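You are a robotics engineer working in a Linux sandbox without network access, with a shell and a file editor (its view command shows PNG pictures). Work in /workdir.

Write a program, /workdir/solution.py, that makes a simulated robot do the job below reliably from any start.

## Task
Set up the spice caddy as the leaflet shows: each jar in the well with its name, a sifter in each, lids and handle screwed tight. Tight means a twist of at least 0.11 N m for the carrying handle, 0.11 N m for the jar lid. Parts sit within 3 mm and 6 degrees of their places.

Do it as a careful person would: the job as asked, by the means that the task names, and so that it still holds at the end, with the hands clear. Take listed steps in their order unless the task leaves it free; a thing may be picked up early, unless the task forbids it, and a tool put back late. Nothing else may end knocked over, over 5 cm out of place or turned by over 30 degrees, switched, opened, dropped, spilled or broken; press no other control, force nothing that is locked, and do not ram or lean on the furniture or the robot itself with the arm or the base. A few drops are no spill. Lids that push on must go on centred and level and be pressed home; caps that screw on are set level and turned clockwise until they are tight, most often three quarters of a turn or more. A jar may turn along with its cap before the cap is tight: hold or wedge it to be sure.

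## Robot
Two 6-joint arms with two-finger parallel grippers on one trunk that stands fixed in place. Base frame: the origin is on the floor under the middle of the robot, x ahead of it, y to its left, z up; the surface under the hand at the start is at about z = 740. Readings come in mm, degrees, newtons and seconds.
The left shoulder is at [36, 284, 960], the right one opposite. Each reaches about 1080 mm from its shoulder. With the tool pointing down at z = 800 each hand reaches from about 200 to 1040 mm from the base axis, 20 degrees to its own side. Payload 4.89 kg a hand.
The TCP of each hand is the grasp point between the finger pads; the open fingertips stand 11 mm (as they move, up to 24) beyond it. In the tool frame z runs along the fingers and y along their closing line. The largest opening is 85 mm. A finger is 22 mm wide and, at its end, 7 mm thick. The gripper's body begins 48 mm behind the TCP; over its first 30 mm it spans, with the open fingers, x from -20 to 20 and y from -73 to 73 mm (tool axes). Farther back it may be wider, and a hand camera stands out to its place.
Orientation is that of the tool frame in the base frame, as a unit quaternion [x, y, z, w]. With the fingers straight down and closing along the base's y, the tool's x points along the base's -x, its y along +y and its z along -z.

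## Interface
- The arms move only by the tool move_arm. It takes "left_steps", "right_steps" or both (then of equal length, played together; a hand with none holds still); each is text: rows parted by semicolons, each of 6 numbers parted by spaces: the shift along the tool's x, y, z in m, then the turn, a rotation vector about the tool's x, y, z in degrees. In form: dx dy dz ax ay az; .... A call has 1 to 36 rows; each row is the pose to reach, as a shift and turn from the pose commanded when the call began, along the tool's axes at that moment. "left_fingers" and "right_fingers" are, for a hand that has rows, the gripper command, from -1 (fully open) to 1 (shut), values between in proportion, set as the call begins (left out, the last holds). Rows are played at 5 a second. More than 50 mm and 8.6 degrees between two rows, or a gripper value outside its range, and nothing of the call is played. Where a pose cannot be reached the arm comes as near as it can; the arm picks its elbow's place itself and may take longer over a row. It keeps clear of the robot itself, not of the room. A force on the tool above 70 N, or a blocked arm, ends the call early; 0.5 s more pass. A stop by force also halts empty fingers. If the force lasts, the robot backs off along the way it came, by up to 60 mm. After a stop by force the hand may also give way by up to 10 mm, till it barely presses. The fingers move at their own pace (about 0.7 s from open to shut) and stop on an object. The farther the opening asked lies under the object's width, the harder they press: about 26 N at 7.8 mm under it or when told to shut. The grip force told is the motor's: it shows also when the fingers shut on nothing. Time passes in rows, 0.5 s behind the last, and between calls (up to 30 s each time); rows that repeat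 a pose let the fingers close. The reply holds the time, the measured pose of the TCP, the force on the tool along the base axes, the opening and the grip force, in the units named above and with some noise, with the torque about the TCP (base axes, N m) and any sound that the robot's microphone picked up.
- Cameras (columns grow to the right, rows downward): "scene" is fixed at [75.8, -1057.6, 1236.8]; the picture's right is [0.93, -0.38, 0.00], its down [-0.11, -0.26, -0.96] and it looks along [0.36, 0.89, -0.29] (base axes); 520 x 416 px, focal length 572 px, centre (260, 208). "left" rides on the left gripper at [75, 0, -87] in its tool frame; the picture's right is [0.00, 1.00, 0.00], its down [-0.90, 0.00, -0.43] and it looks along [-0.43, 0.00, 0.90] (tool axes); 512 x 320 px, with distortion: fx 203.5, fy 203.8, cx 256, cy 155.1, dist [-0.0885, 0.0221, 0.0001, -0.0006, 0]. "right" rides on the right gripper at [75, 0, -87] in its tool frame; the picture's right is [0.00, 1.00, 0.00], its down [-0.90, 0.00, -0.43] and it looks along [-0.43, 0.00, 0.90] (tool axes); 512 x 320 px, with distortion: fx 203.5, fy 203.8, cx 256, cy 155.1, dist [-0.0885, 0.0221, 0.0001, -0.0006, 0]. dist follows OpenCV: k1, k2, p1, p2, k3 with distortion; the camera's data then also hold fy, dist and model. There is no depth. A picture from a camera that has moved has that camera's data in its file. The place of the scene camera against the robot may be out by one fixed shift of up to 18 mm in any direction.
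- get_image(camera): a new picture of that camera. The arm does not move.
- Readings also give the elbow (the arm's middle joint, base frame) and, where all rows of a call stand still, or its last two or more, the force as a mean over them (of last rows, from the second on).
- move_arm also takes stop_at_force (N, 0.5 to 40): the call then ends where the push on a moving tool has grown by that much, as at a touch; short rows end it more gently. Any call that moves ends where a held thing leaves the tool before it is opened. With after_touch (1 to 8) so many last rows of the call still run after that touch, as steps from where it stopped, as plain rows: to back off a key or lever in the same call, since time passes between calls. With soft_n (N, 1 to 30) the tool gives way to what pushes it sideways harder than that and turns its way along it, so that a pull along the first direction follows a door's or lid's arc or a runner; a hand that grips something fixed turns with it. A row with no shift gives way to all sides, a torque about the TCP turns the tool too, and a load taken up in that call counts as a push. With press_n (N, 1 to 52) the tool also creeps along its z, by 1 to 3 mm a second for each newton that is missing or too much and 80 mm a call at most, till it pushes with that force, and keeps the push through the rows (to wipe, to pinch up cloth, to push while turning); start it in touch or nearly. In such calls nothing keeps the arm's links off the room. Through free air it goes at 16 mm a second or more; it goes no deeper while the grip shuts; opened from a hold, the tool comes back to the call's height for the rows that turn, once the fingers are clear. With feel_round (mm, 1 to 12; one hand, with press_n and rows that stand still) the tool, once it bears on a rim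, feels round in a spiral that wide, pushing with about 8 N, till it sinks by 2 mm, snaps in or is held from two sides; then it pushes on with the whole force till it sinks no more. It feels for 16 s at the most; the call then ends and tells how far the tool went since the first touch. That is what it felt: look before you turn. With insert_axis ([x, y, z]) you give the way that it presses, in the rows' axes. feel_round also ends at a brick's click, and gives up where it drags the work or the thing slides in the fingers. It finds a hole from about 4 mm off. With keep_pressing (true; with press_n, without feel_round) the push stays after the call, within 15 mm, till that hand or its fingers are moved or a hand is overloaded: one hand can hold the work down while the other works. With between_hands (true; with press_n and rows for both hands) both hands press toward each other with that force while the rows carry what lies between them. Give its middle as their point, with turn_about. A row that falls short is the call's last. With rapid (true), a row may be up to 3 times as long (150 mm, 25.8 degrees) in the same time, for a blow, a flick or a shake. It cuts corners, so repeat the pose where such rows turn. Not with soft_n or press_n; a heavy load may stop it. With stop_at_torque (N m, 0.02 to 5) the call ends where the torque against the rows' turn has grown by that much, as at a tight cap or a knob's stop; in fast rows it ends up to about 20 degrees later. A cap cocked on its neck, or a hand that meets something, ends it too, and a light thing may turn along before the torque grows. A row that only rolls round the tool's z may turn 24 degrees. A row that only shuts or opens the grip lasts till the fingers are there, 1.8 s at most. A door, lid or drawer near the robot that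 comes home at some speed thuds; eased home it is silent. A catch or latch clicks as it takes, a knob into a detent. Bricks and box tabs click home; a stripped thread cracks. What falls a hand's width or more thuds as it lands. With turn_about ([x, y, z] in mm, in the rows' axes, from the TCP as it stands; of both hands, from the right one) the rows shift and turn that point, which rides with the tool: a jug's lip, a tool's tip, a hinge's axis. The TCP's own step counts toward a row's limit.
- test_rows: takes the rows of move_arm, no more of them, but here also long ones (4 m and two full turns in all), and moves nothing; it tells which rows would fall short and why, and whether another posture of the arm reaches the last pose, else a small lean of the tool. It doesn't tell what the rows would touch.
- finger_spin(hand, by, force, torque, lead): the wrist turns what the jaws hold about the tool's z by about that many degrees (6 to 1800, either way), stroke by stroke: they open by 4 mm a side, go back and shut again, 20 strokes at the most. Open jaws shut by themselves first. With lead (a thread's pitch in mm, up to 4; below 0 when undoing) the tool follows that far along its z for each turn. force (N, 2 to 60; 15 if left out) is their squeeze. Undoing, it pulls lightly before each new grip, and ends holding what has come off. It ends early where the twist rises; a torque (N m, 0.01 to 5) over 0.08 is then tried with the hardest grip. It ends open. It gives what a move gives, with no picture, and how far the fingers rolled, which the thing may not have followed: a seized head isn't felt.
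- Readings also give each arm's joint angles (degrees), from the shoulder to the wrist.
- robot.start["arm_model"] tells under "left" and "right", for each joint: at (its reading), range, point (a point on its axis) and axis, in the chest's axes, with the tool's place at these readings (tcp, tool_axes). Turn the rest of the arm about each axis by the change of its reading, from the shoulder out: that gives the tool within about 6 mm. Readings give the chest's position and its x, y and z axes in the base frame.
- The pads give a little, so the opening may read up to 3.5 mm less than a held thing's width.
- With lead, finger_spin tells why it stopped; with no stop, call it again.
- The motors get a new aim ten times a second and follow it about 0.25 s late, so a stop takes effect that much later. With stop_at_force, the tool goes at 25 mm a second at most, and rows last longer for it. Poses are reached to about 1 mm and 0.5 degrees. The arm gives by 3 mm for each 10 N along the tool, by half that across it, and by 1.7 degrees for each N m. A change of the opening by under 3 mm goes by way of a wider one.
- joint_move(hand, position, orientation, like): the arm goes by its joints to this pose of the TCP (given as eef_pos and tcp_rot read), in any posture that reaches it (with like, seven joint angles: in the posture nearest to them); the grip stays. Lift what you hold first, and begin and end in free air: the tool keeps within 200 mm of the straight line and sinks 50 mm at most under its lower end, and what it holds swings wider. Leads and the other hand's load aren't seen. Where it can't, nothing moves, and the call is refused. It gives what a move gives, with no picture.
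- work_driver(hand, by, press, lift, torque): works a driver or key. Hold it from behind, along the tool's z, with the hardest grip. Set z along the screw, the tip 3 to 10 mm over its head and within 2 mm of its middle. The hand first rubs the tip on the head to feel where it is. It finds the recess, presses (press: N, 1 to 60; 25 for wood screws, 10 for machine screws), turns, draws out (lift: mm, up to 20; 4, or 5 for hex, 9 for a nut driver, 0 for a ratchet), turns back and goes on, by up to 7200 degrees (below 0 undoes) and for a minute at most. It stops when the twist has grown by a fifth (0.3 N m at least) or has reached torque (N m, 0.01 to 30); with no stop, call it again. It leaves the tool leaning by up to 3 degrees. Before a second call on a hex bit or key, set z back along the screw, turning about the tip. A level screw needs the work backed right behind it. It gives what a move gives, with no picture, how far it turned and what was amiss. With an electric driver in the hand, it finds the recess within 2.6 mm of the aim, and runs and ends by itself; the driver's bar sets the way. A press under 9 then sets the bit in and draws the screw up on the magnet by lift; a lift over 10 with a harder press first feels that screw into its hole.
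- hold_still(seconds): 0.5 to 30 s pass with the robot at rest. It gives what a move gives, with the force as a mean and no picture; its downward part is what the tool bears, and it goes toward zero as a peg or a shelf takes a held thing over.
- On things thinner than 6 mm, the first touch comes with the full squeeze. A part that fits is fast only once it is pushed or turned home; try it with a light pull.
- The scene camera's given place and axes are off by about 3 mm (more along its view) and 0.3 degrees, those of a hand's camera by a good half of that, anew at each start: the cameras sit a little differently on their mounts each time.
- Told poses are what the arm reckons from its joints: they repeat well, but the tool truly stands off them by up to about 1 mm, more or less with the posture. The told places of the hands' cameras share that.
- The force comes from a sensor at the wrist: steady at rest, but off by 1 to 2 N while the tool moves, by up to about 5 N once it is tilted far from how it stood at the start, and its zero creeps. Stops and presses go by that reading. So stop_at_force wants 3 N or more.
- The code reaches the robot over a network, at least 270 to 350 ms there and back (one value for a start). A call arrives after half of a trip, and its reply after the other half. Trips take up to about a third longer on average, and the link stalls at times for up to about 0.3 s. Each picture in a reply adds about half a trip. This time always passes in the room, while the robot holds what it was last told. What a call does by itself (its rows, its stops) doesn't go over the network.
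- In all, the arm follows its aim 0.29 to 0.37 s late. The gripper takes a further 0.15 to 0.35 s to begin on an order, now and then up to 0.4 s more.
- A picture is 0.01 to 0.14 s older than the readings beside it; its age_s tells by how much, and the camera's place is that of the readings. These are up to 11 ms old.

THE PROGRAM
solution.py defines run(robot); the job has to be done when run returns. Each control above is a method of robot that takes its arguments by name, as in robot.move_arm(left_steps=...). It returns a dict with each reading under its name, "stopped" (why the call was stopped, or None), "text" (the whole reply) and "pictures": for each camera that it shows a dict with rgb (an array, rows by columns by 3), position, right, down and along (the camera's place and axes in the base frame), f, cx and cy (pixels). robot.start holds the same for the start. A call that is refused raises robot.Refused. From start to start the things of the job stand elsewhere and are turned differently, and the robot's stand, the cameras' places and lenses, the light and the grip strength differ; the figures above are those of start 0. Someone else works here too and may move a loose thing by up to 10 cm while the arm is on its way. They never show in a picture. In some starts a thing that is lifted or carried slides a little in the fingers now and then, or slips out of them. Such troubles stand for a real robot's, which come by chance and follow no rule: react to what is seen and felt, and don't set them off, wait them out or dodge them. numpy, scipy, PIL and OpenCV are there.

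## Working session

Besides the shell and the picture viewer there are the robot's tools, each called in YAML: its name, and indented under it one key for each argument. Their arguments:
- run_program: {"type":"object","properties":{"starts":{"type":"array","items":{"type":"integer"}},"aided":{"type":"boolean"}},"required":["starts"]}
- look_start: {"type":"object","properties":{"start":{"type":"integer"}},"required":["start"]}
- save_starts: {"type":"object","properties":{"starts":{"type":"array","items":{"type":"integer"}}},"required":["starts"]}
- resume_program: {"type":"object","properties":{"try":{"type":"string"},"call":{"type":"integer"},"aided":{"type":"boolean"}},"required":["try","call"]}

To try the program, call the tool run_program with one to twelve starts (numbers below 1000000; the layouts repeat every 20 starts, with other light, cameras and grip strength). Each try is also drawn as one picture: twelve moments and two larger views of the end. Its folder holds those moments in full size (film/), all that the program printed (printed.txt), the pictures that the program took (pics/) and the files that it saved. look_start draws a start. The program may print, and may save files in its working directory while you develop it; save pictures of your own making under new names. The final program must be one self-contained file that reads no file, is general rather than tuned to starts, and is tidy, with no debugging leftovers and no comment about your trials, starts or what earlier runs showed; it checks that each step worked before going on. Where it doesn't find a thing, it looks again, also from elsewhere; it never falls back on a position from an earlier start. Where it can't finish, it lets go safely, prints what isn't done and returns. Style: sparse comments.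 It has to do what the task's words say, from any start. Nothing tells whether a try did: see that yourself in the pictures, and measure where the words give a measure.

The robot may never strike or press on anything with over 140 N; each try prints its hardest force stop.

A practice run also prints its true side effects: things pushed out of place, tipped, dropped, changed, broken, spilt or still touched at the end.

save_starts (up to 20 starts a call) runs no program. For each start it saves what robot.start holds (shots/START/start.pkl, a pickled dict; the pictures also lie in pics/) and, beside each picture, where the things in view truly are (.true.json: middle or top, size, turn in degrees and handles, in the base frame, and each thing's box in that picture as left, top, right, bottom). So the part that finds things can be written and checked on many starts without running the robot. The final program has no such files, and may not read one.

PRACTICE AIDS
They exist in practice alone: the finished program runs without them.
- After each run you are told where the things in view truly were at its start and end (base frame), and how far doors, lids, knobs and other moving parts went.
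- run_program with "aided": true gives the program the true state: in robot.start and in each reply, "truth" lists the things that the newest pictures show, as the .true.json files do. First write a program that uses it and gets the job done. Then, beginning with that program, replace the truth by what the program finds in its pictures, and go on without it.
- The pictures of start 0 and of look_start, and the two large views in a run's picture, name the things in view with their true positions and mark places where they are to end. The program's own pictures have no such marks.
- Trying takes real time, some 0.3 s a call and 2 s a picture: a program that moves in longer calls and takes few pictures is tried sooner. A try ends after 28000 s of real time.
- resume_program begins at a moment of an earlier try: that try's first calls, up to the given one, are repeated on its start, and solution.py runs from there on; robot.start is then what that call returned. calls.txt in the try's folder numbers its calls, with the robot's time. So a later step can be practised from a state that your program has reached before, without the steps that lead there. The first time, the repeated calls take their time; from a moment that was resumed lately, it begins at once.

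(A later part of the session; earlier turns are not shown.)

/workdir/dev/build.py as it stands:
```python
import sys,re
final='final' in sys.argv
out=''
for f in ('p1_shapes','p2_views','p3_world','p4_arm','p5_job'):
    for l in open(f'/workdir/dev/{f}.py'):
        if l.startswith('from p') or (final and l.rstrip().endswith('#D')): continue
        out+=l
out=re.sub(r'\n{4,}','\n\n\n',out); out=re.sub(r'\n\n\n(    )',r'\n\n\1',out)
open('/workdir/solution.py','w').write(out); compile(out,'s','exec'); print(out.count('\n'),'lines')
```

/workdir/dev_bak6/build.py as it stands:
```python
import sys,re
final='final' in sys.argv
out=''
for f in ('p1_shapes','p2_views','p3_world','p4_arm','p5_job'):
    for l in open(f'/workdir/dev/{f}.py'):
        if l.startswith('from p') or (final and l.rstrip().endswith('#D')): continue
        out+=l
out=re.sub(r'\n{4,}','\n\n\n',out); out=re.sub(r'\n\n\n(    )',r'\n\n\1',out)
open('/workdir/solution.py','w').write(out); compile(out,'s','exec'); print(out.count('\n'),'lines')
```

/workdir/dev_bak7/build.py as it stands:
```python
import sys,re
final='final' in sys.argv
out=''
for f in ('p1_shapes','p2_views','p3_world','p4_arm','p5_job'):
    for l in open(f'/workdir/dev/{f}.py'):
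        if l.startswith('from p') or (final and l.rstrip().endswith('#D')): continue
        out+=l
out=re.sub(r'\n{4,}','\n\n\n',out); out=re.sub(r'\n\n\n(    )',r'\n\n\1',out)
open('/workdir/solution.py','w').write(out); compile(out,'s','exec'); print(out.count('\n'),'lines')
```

run_program:
  starts: [112,113,114,115,116,117,118,119,121,127,129,130]

```text
start 112: the program ran to its end; ended at 1177 s after 539 calls; force stops 0; side effects: none; picture: runs/031_start112/film.png
truly, at the start (base frame, mm): spice caddy middle [521.0, 104.0, 771.0], turned -138.0 degrees; paprika jar middle [548.0, 294.0, 802.0], turned 152.0 degrees; sifter insert middle [679.0, 428.0, 759.0], turned 146.0 degrees; chives jar middle [927.0, -173.0, 762.0], turned 161.0 degrees; sifter insert middle [620.0, 496.0, 753.0], turned 167.0 degrees; garlic jar middle [765.0, 411.0, 802.0], turned -136.0 degrees; sifter insert middle [678.0, 272.0, 759.0], turned 7.0 degrees; pepper jar middle [788.0, 155.0, 802.0], turned 150.0 degrees; sifter insert middle [763.0, 494.0, 754.0], turned -48.0 degrees; carrying handle middle [672.0, -74.0, 827.0], turned 159.0 degrees; jar lid middle [570.0, -74.0, 764.0], turned 115.0 degrees; jar lid middle [666.0, -156.0, 764.0], turned 107.0 degrees; jar lid middle [746.0, -249.0, 759.0], turned -132.0 degrees; jar lid middle [518.0, -188.0, 752.0], turned 165.0 degrees; short walnut board middle [685.0, 125.0, 752.0], turned -90.0 degrees; spice caddy leaflet middle [949.0, 142.0, 873.0], turned -93.0 degrees
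truly, at the end (base frame, mm): spice caddy middle [518.0, 105.0, 771.0], turned -138.0 degrees; paprika jar middle [609.0, 189.0, 813.0], turned 131.0 degrees; chives jar middle [554.0, 140.0, 810.0], turned -49.0 degrees; garlic jar middle [477.0, 70.0, 805.0], turned -139.0 degrees; pepper jar middle [423.0, 20.0, 802.0], turned 131.0 degrees; carrying handle middle [513.0, 105.0, 859.0], turned 93.0 degrees; jar lid middle [420.0, 20.0, 851.0], turned -19.0 degrees; jar lid middle [552.0, 140.0, 858.0], turned -128.0 degrees; jar lid middle [606.0, 189.0, 861.0], turned 141.0 degrees; jar lid middle [474.0, 70.0, 854.0], turned 70.0 degrees
Setback: the fingers met something on the way to the chives jar.
Setback: the sifter does not sit well in the fingers.
Setback: the sifter slipped out of the fingers.
The spice caddy is set up.

start 113: the program ran to its end; ended at 907 s after 434 calls; force stops 0; side effects: none; picture: runs/031_start113/film.png
truly, at the start (base frame, mm): spice caddy middle [486.0, 94.0, 772.0], turned 48.0 degrees; paprika jar middle [812.0, -172.0, 790.0], turned -46.0 degrees; sifter insert middle [694.0, 79.0, 759.0], turned 168.0 degrees; chives jar middle [684.0, 154.0, 802.0], turned -137.0 degrees; sifter insert middle [648.0, 347.0, 759.0], turned 132.0 degrees; garlic jar middle [670.0, 229.0, 802.0], turned -147.0 degrees; sifter insert middle [483.0, 394.0, 754.0], turned 52.0 degrees; pepper jar middle [748.0, 353.0, 802.0], turned -21.0 degrees; sifter insert middle [566.0, 426.0, 759.0], turned -156.0 degrees; carrying handle middle [599.0, -113.0, 827.0], turned -91.0 degrees; jar lid middle [487.0, -235.0, 759.0], turned 65.0 degrees; jar lid middle [687.0, -272.0, 758.0], turned 154.0 degrees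; jar lid middle [746.0, -17.0, 764.0], turned 44.0 degrees; jar lid middle [538.0, -160.0, 764.0], turned -73.0 degrees; short walnut board middle [635.0, 107.0, 752.0], turned -89.0 degrees
truly, at the end (base frame, mm): spice caddy middle [484.0, 94.0, 772.0], turned 47.0 degrees; paprika jar middle [396.0, 1.0, 803.0], turned -134.0 degrees; chives jar middle [446.0, 55.0, 806.0], turned -44.0 degrees; garlic jar middle [516.0, 132.0, 810.0], turned 136.0 degrees; pepper jar middle [565.0, 186.0, 814.0], turned -43.0 degrees; carrying handle middle [478.0, 94.0, 859.0], turned -148.0 degrees; jar lid middle [393.0, 1.0, 851.0], turned -55.0 degrees; jar lid middle [442.0, 55.0, 855.0], turned 137.0 degrees; jar lid middle [562.0, 186.0, 863.0], turned -117.0 degrees; jar lid middle [513.0, 132.0, 859.0], turned 58.0 degrees
The spice caddy is set up.

start 114: the program ran to its end; ended at 946 s after 419 calls; force stops 0; side effects: none; picture: runs/031_start114/film.png
truly, at the start (base frame, mm): spice caddy middle [489.0, 66.0, 772.0], turned -156.0 degrees; paprika jar middle [703.0, -88.0, 802.0], turned 88.0 degrees; sifter insert middle [533.0, 212.0, 759.0], turned -80.0 degrees; chives jar middle [516.0, -211.0, 802.0], turned 7.0 degrees; sifter insert middle [570.0, 362.0, 759.0], turned 135.0 degrees; garlic jar middle [750.0, 185.0, 802.0], turned 70.0 degrees; sifter insert middle [712.0, 348.0, 759.0], turned -156.0 degrees; pepper jar middle [619.0, -101.0, 802.0], turned 165.0 degrees; sifter insert middle [496.0, 275.0, 759.0], turned -71.0 degrees; carrying handle middle [787.0, -241.0, 815.0], turned -11.0 degrees; jar lid middle [730.0, -316.0, 764.0], turned 164.0 degrees; jar lid middle [481.0, -102.0, 759.0],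 turned 145.0 degrees; jar lid middle [485.0, -277.0, 760.0], turned -165.0 degrees; jar lid middle [637.0, -323.0, 764.0], turned -170.0 degrees; short walnut board middle [635.0, 25.0, 752.0], turned -90.0 degrees
truly, at the end (base frame, mm): spice caddy middle [487.0, 68.0, 772.0], turned -156.0 degrees; paprika jar middle [599.0, 120.0, 815.0], turned -157.0 degrees; chives jar middle [532.0, 90.0, 811.0], turned -157.0 degrees; garlic jar middle [437.0, 47.0, 806.0], turned 113.0 degrees; pepper jar middle [370.0, 16.0, 802.0], turned -67.0 degrees; carrying handle middle [482.0, 68.0, 860.0], turned 96.0 degrees; jar lid middle [434.0, 47.0, 855.0], turned 77.0 degrees; jar lid middle [529.0, 90.0, 860.0], turned -119.0 degrees; jar lid middle [596.0, 120.0, 864.0], turned -126.0 degrees; jar lid middle [367.0, 16.0, 851.0], turned 173.0 degrees
The spice caddy is set up.

start 115: the program ran to its end; ended at 932 s after 441 calls; force stops 0; side effects: none; picture: runs/031_start115/film.png
truly, at the start (base frame, mm): spice caddy middle [602.0, 46.0, 773.0], turned -117.0 degrees; paprika jar middle [855.0, -14.0, 802.0], turned -45.0 degrees; sifter insert middle [744.0, 395.0, 753.0], turned 66.0 degrees; chives jar middle [846.0, -174.0, 802.0], turned -93.0 degrees; sifter insert middle [614.0, 364.0, 759.0], turned 123.0 degrees; garlic jar middle [637.0, 264.0, 802.0], turned -163.0 degrees; sifter insert middle [569.0, 284.0, 747.0], turned -152.0 degrees; pepper jar middle [822.0, 158.0, 802.0], turned -103.0 degrees; sifter insert middle [770.0, 334.0, 759.0], turned -117.0 degrees; carrying handle middle [743.0, -243.0, 827.0], turned -104.0 degrees; jar lid middle [773.0, -3.0, 764.0], turned 119.0 degrees; jar lid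 middle [687.0, -369.0, 752.0], turned -125.0 degrees; jar lid middle [659.0, -181.0, 764.0], turned 0.0 degrees; jar lid middle [920.0, -245.0, 752.0], turned -31.0 degrees; short walnut board middle [735.0, 25.0, 752.0], turned -90.0 degrees
truly, at the end (base frame, mm): spice caddy middle [601.0, 47.0, 773.0], turned -116.0 degrees; paprika jar middle [654.0, 160.0, 814.0], turned -118.0 degrees; chives jar middle [621.0, 93.0, 811.0], turned 153.0 degrees; garlic jar middle [575.0, 0.0, 808.0], turned -117.0 degrees; pepper jar middle [544.0, -66.0, 805.0], turned -116.0 degrees; carrying handle middle [595.0, 47.0, 860.0], turned -137.0 degrees; jar lid middle [540.0, -66.0, 854.0], turned 8.0 degrees; jar lid middle [571.0, 0.0, 856.0], turned -104.0 degrees; jar lid middle [618.0, 93.0, 860.0], turned 147.0 degrees; jar lid middle [650.0, 160.0, 862.0], turned 174.0 degrees
Setback: the sifter was not gripped squarely.
The spice caddy is set up.

start 116: the program ran to its end; ended at 1068 s after 452 calls; force stops 0; side effects: none; picture: runs/031_start116/film.png
truly, at the start (base frame, mm): spice caddy middle [475.0, 30.0, 771.0], turned 176.0 degrees; paprika jar middle [737.0, 90.0, 802.0], turned 79.0 degrees; sifter insert middle [695.0, 237.0, 759.0], turned 91.0 degrees; chives jar middle [546.0, -412.0, 790.0], turned 89.0 degrees; sifter insert middle [500.0, 214.0, 759.0], turned -115.0 degrees; garlic jar middle [701.0, 153.0, 802.0], turned -96.0 degrees; sifter insert middle [499.0, 344.0, 754.0], turned -132.0 degrees; pepper jar middle [461.0, -109.0, 790.0], turned 41.0 degrees; sifter insert middle [558.0, 125.0, 759.0], turned 34.0 degrees; carrying handle middle [816.0, -283.0, 815.0], turned 60.0 degrees;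 jar lid middle [571.0, -308.0, 764.0], turned 171.0 degrees; jar lid middle [696.0, -358.0, 764.0], turned 134.0 degrees; jar lid middle [699.0, -15.0, 764.0], turned 52.0 degrees; jar lid middle [608.0, -133.0, 764.0], turned 107.0 degrees; short walnut board middle [635.0, -25.0, 752.0], turned -90.0 degrees; spice caddy leaflet middle [911.0, 32.0, 873.0], turned -88.0 degrees
truly, at the end (base frame, mm): spice caddy middle [473.0, 31.0, 771.0], turned 176.0 degrees; paprika jar middle [596.0, 21.0, 814.0], turned -6.0 degrees; chives jar middle [523.0, 27.0, 810.0], turned -96.0 degrees; garlic jar middle [419.0, 35.0, 805.0], turned -5.0 degrees; pepper jar middle [346.0, 40.0, 801.0], turned 85.0 degrees; carrying handle middle [469.0, 31.0, 859.0], turned 139.0 degrees; jar lid middle [520.0, 27.0, 859.0], turned -135.0 degrees; jar lid middle [594.0, 21.0, 863.0], turned -174.0 degrees; jar lid middle [343.0, 40.0, 850.0], turned -9.0 degrees; jar lid middle [416.0, 35.0, 854.0], turned 6.0 degrees
Setback: the sifter slipped out of the fingers.
Setback: the lid slipped out of the fingers.
The spice caddy is set up.

start 117: the program ran to its end; ended at 888 s after 403 calls; force stops 0; side effects: none; picture: runs/031_start117/film.png
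truly, at the start (base frame, mm): spice caddy middle [552.0, 147.0, 775.0], turned -96.0 degrees; paprika jar middle [793.0, 155.0, 802.0], turned 127.0 degrees; sifter insert middle [650.0, 517.0, 747.0], turned 55.0 degrees; chives jar middle [669.0, 75.0, 802.0], turned -17.0 degrees; sifter insert middle [683.0, 323.0, 759.0], turned 3.0 degrees; garlic jar middle [694.0, 222.0, 802.0], turned -173.0 degrees; sifter insert middle [808.0, 286.0, 759.0], turned 130.0 degrees; pepper jar middle [778.0, 384.0, 802.0], turned 50.0 degrees; sifter insert middle [585.0, 501.0, 750.0], turned -79.0 degrees; carrying handle middle [653.0, 146.0, 827.0], turned 73.0 degrees; jar lid middle [654.0, -29.0, 764.0], turned -79.0 degrees; jar lid middle [762.0, -188.0, 764.0], turned 78.0 degrees; jar lid middle [787.0, -102.0, 764.0], turned -142.0 degrees; jar lid middle [599.0, -147.0, 764.0], turned 57.0 degrees; short walnut board middle [685.0, 125.0, 752.0], turned -90.0 degrees
truly, at the end (base frame, mm): spice caddy middle [575.0, 148.0, 775.0], turned -90.0 degrees; paprika jar middle [575.0, 274.0, 812.0], turned 179.0 degrees; chives jar middle [574.0, 200.0, 812.0], turned 178.0 degrees; garlic jar middle [574.0, 96.0, 812.0], turned -91.0 degrees; pepper jar middle [575.0, 22.0, 812.0], turned -1.0 degrees; carrying handle middle [575.0, 148.0, 863.0], turned 33.0 degrees; jar lid middle [575.0, 274.0, 861.0], turned 133.0 degrees; jar lid middle [574.0, 96.0, 861.0], turned 30.0 degrees; jar lid middle [575.0, 22.0, 861.0], turned 132.0 degrees; jar lid middle [574.0, 200.0, 861.0], turned -131.0 degrees
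The spice caddy is set up.

start 118: the program ran to its end; ended at 1049 s after 451 calls; force stops 0; side effects: none; picture: runs/031_start118/film.png
truly, at the start (base frame, mm): spice caddy middle [675.0, 125.0, 775.0], turned -90.0 degrees; paprika jar middle [854.0, -71.0, 802.0], turned 133.0 degrees; sifter insert middle [757.0, 130.0, 759.0], turned 98.0 degrees; chives jar middle [821.0, 146.0, 802.0], turned -9.0 degrees; sifter insert middle [843.0, 394.0, 759.0], turned -156.0 degrees; garlic jar middle [502.0, 402.0, 762.0], turned 176.0 degrees; sifter insert middle [635.0, 510.0, 747.0], turned -151.0 degrees; pepper jar middle [786.0, 223.0, 802.0], turned 71.0 degrees; sifter insert middle [627.0, 426.0, 759.0], turned 29.0 degrees; carrying handle middle [687.0, -68.0, 827.0], turned 96.0 degrees; jar lid middle [564.0, -40.0, 752.0], turned -174.0 degrees; jar lid middle [577.0, -178.0, 758.0], turned 40.0 degrees; jar lid middle [782.0, 39.0, 764.0], turned -167.0 degrees; jar lid middle [768.0, -205.0, 764.0], turned -136.0 degrees
truly, at the end (base frame, mm): spice caddy middle [679.0, 126.0, 775.0], turned -91.0 degrees; paprika jar middle [681.0, 252.0, 812.0], turned 178.0 degrees; chives jar middle [680.0, 178.0, 812.0], turned -93.0 degrees; garlic jar middle [678.0, 74.0, 812.0], turned 178.0 degrees; pepper jar middle [678.0, 0.0, 812.0], turned 89.0 degrees; carrying handle middle [679.0, 126.0, 863.0], turned 74.0 degrees; jar lid middle [678.0, 0.0, 861.0], turned 98.0 degrees; jar lid middle [681.0, 252.0, 861.0], turned -97.0 degrees; jar lid middle [680.0, 178.0, 861.0], turned 84.0 degrees; jar lid middle [678.0, 74.0, 861.0], turned -169.0 degrees
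The spice caddy is set up.

start 119: the program ran to its end; ended at 1024 s after 442 calls; force stops 0; side effects: none; picture: runs/031_start119/film.png
truly, at the start (base frame, mm): spice caddy middle [545.0, -32.0, 773.0], turned 144.0 degrees; paprika jar middle [745.0, -70.0, 802.0], turned -90.0 degrees; sifter insert middle [571.0, 195.0, 759.0], turned -113.0 degrees; chives jar middle [767.0, -141.0, 802.0], turned -14.0 degrees; sifter insert middle [556.0, 297.0, 759.0], turned 71.0 degrees; garlic jar middle [779.0, 98.0, 802.0], turned 21.0 degrees; sifter insert middle [683.0, 139.0, 759.0], turned -115.0 degrees; pepper jar middle [699.0, 438.0, 762.0], turned -158.0 degrees; sifter insert middle [795.0, 189.0, 759.0], turned -161.0 degrees; carrying handle middle [761.0, -248.0, 827.0], turned -147.0 degrees; jar lid middle [556.0, -246.0, 764.0], turned 1.0 degrees; jar lid middle [534.0, -322.0, 760.0], turned 90.0 degrees; jar lid middle [598.0, -416.0, 752.0], turned 1.0 degrees; jar lid middle [806.0, 3.0, 764.0], turned -77.0 degrees; short walnut board middle [685.0, -25.0, 752.0], turned -90.0 degrees
truly, at the end (base frame, mm): spice caddy middle [542.0, -33.0, 772.0], turned 143.0 degrees; paprika jar middle [640.0, -109.0, 815.0], turned -39.0 degrees; chives jar middle [581.0, -64.0, 811.0], turned 51.0 degrees; garlic jar middle [498.0, -1.0, 806.0], turned -39.0 degrees; pepper jar middle [440.0, 44.0, 802.0], turned -128.0 degrees; carrying handle middle [537.0, -33.0, 860.0], turned -96.0 degrees; jar lid middle [578.0, -64.0, 860.0], turned 7.0 degrees; jar lid middle [637.0, -109.0, 864.0], turned 68.0 degrees; jar lid middle [495.0, -1.0, 855.0], turned -42.0 degrees; jar lid middle [437.0, 44.0, 851.0],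 turned -141.0 degrees
The spice caddy is set up.

start 121: the program ran to its end; ended at 899 s after 405 calls; force stops 0; side effects: none; picture: runs/031_start121/film.png
truly, at the start (base frame, mm): spice caddy middle [625.0, 75.0, 775.0], turned -90.0 degrees; paprika jar middle [657.0, 367.0, 802.0], turned -167.0 degrees; sifter insert middle [703.0, 427.0, 759.0], turned -101.0 degrees; chives jar middle [635.0, -131.0, 802.0], turned -127.0 degrees; sifter insert middle [770.0, 382.0, 759.0], turned -50.0 degrees; garlic jar middle [598.0, 287.0, 802.0], turned 18.0 degrees; sifter insert middle [614.0, 475.0, 747.0], turned 50.0 degrees; pepper jar middle [475.0, 44.0, 762.0], turned 168.0 degrees; sifter insert middle [790.0, 142.0, 759.0], turned 33.0 degrees; carrying handle middle [880.0, -191.0, 815.0], turned -66.0 degrees; jar lid middle [587.0, -308.0, 752.0], turned 135.0 degrees; jar lid middle [559.0, -197.0, 764.0], turned 178.0 degrees; jar lid middle [697.0, -298.0, 760.0], turned -147.0 degrees; jar lid middle [809.0, -94.0, 764.0], turned -97.0 degrees; short walnut board middle [685.0, 75.0, 752.0], turned -90.0 degrees
truly, at the end (base frame, mm): spice caddy middle [626.0, 75.0, 775.0], turned -90.0 degrees; paprika jar middle [625.0, 201.0, 812.0], turned 178.0 degrees; chives jar middle [626.0, 127.0, 812.0], turned 89.0 degrees; garlic jar middle [626.0, 24.0, 812.0], turned 89.0 degrees; pepper jar middle [627.0, -51.0, 812.0], turned -91.0 degrees; carrying handle middle [626.0, 75.0, 863.0], turned -67.0 degrees; jar lid middle [626.0, 127.0, 861.0], turned 55.0 degrees; jar lid middle [627.0, -51.0, 861.0], turned 91.0 degrees; jar lid middle [625.0, 201.0, 861.0], turned 153.0 degrees; jar lid middle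 [626.0, 24.0, 861.0], turned -144.0 degrees
The spice caddy is set up.

start 127: the program ran to its end; ended at 1328 s after 538 calls; force stops 0; side effects: none; picture: runs/031_start127/film.png
truly, at the start (base frame, mm): spice caddy middle [540.0, 51.0, 772.0], turned -146.0 degrees; paprika jar middle [922.0, -220.0, 762.0], turned -163.0 degrees; sifter insert middle [520.0, 232.0, 747.0], turned -145.0 degrees; chives jar middle [805.0, 98.0, 802.0], turned 117.0 degrees; sifter insert middle [677.0, 282.0, 759.0], turned 79.0 degrees; garlic jar middle [636.0, 500.0, 762.0], turned -90.0 degrees; sifter insert middle [533.0, 417.0, 753.0], turned -119.0 degrees; pepper jar middle [620.0, 273.0, 802.0], turned -178.0 degrees; sifter insert middle [536.0, 307.0, 754.0], turned 96.0 degrees; carrying handle middle [551.0, -110.0, 827.0], turned 111.0 degrees; jar lid middle [709.0, -301.0, 759.0], turned 80.0 degrees; jar lid middle [601.0, -175.0, 764.0], turned 158.0 degrees; jar lid middle [766.0, -226.0, 764.0], turned 144.0 degrees; jar lid middle [639.0, -251.0, 764.0], turned -174.0 degrees; short walnut board middle [685.0, 75.0, 752.0], turned -90.0 degrees
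truly, at the end (base frame, mm): spice caddy middle [538.0, 51.0, 772.0], turned -146.0 degrees; paprika jar middle [639.0, 122.0, 815.0], turned -57.0 degrees; chives jar middle [578.0, 81.0, 811.0], turned -57.0 degrees; garlic jar middle [492.0, 22.0, 806.0], turned -57.0 degrees; pepper jar middle [432.0, -19.0, 802.0], turned 123.0 degrees; carrying handle middle [533.0, 51.0, 860.0], turned -139.0 degrees; jar lid middle [636.0, 122.0, 864.0], turned -20.0 degrees; jar lid middle [489.0, 22.0, 855.0], turned 91.0 degrees; jar lid middle [429.0, -19.0, 851.0], turned 21.0 degrees; jar lid middle [575.0, 81.0, 860.0], turned -86.0 degrees
Setback: the garlic jar slipped out of the fingers.
Setback: the garlic jar slipped out of the fingers.
Setback: the garlic jar slipped out of the fingers.
The spice caddy is set up.

start 129: the program ran to its end; ended at 1115 s after 504 calls; force stops 0; side effects: none; picture: runs/031_start129/film.png
truly, at the start (base frame, mm): spice caddy middle [599.0, -29.0, 775.0], turned 93.0 degrees; paprika jar middle [710.0, 124.0, 802.0], turned 58.0 degrees; sifter insert middle [754.0, 200.0, 759.0], turned -67.0 degrees; chives jar middle [738.0, -170.0, 802.0], turned -115.0 degrees; sifter insert middle [485.0, 321.0, 753.0], turned 119.0 degrees; garlic jar middle [624.0, 411.0, 762.0], turned -118.0 degrees; sifter insert middle [600.0, 193.0, 759.0], turned -132.0 degrees; pepper jar middle [717.0, -11.0, 802.0], turned -54.0 degrees; sifter insert middle [484.0, 121.0, 754.0], turned -118.0 degrees; carrying handle middle [580.0, -268.0, 827.0], turned 58.0 degrees; jar lid middle [487.0, -221.0, 761.0], turned -90.0 degrees; jar lid middle [482.0, -341.0, 760.0], turned -33.0 degrees; jar lid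 middle [464.0, -31.0, 752.0], turned -30.0 degrees; jar lid middle [741.0, -342.0, 764.0], turned -20.0 degrees; short walnut board middle [635.0, -25.0, 752.0], turned -90.0 degrees
truly, at the end (base frame, mm): spice caddy middle [600.0, -29.0, 775.0], turned 93.0 degrees; paprika jar middle [606.0, -155.0, 812.0], turned 92.0 degrees; chives jar middle [602.0, -81.0, 812.0], turned 2.0 degrees; garlic jar middle [597.0, 24.0, 812.0], turned 92.0 degrees; pepper jar middle [594.0, 97.0, 812.0], turned 3.0 degrees; carrying handle middle [600.0, -29.0, 863.0], turned 63.0 degrees; jar lid middle [602.0, -81.0, 861.0], turned -113.0 degrees; jar lid middle [594.0, 97.0, 861.0], turned -160.0 degrees; jar lid middle [606.0, -155.0, 861.0], turned -122.0 degrees; jar lid middle [597.0, 24.0, 861.0], turned 166.0 degrees
Setback: the sifter slipped out of the fingers.
Setback: the lid was not gripped squarely.
The spice caddy is set up.

start 130: the program ran to its end; ended at 1186 s after 494 calls; force stops 0; side effects: none; picture: runs/031_start130/film.png
truly, at the start (base frame, mm): spice caddy middle [625.0, -25.0, 775.0], turned -90.0 degrees; paprika jar middle [470.0, 117.0, 762.0], turned -9.0 degrees; sifter insert middle [765.0, 89.0, 759.0], turned 26.0 degrees; chives jar middle [466.0, 48.0, 762.0], turned -49.0 degrees; sifter insert middle [765.0, 232.0, 759.0], turned -148.0 degrees; garlic jar middle [794.0, -146.0, 802.0], turned 2.0 degrees; sifter insert middle [513.0, 152.0, 747.0], turned -142.0 degrees; pepper jar middle [645.0, 257.0, 802.0], turned -34.0 degrees; sifter insert middle [535.0, 218.0, 753.0], turned -118.0 degrees; carrying handle middle [464.0, -136.0, 753.0], turned 84.0 degrees; jar lid middle [553.0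, -248.0, 764.0], turned 45.0 degrees; jar lid middle [521.0, -342.0, 752.0], turned -16.0 degrees; jar lid middle [652.0, -398.0, 760.0], turned -152.0 degrees; jar lid middle [841.0, -353.0, 759.0], turned -126.0 degrees; short walnut board middle [685.0, -25.0, 752.0], turned -90.0 degrees
truly, at the end (base frame, mm): spice caddy middle [626.0, -25.0, 775.0], turned -90.0 degrees; paprika jar middle [626.0, 101.0, 812.0], turned 89.0 degrees; chives jar middle [626.0, 27.0, 812.0], turned 89.0 degrees; garlic jar middle [626.0, -77.0, 812.0], turned 89.0 degrees; pepper jar middle [627.0, -151.0, 812.0], turned 0.0 degrees; carrying handle middle [626.0, -25.0, 863.0], turned 14.0 degrees; jar lid middle [626.0, -77.0, 861.0], turned 14.0 degrees; jar lid middle [627.0, -151.0, 861.0], turned -87.0 degrees; jar lid middle [626.0, 101.0, 861.0], turned 168.0 degrees; jar lid middle [626.0, 27.0, 861.0], turned 61.0 degrees
Setback: the pepper jar slipped out of the fingers.
The spice caddy is set up.
```

```bash
cd /workdir/dev; python3 build.py final; python3 lint.py; wc -l /workdir/solution.py; grep -n "#D\|open(\|pickle\|np.save\|imwrite" /workdir/solution.py | head; grep -n "#" /workdir/solution.py | head -60
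```

```text
2126 lines
attrs never read set()
long lines >120: 48 >130: 3 max 143
2126 /workdir/solution.py
25:# ---------------------------------------------------------------- geometry
166:# ---------------------------------------------------------------- shapes
167:# An edge is a row of: point, tangent, direction toward its lighter side (zero if unknown).
315:# ---------------------------------------------------------------- pictures
321:# Name, weight, middle and spread of (warmth, greenness, lightness), in logs, against the table's wood.
544:# ---------------------------------------------------------------- finding things
872:        # A jar may look like the caddy behind it, and much on the side table looks like a lid.
995:# How far out and up the middle of a cocked part is, and its lean.
1005:# Points within each part, by the colours that a line of sight to them meets. Later sets show only in part.
1016:# ---------------------------------------------------------------- arms
1223:# ---------------------------------------------------------------- the job
1226:# Per kind: the height of its middle over the caddy's top when set down, the way it goes in,
1227:# and by how much it may seem to stop short of that.
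1235:# Angles by which a part may have swung in the fingers, and by how much better it then has to fit the picture.
1237:# Leans of the tool for gripping a part whose tilt is below so many degrees.
1243:# Stops with the tool upright, where the straight way is not free: the share of that way, and a shift ahead.
1282:    # ------------------------------------------------------------ getting about
1363:    # ------------------------------------------------------------ looking
1451:    # ------------------------------------------------------------ picking up
1480:                # The pads' lowest corner comes that deep under the spot.
1646:    # ------------------------------------------------------------ putting down
1780:        # A caddy that rests on the board's edge tips under the touch.
1876:    # ------------------------------------------------------------ screwing
2028:    # ------------------------------------------------------------ the steps
```

```bash
cd /workdir; ls; cat dev/lg.sh; ls runs 2>/dev/null | tail -15
```

```text
dev
dev_bak1
dev_bak2
dev_bak3
dev_bak4
dev_bak5
dev_bak6
dev_bak7
pics
runs
shots
solution.py
start0
#!/bin/bash
# lg.sh run from to [grep -v pattern]
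awk -v a=$2 -v b=$3 '$1>=a && $1<=b' /workdir/runs/$1/log.txt | sed -E "s/the force on the tool changed by as much as was asked.*/FORCE/; s/the torque grew by.*/TORQUE/; s/np.float64//g; s/\['(left|right)_fingers'\]/fing/; s/ +/ /g; s/\[ /[/g; s/stopped in row //; s/\((left|right) hand\)//; s/\['stop_at_(force|torque)'\]/\1/; s/\[\]$//" | grep -Ev "${4:-zzzz}" | cut -c1-${5:-200}
030_start3
030_start5
030_start9
031_start112
031_start113
031_start114
031_start115
031_start116
031_start117
031_start118
031_start119
031_start121
031_start127
031_start129
031_start130
```

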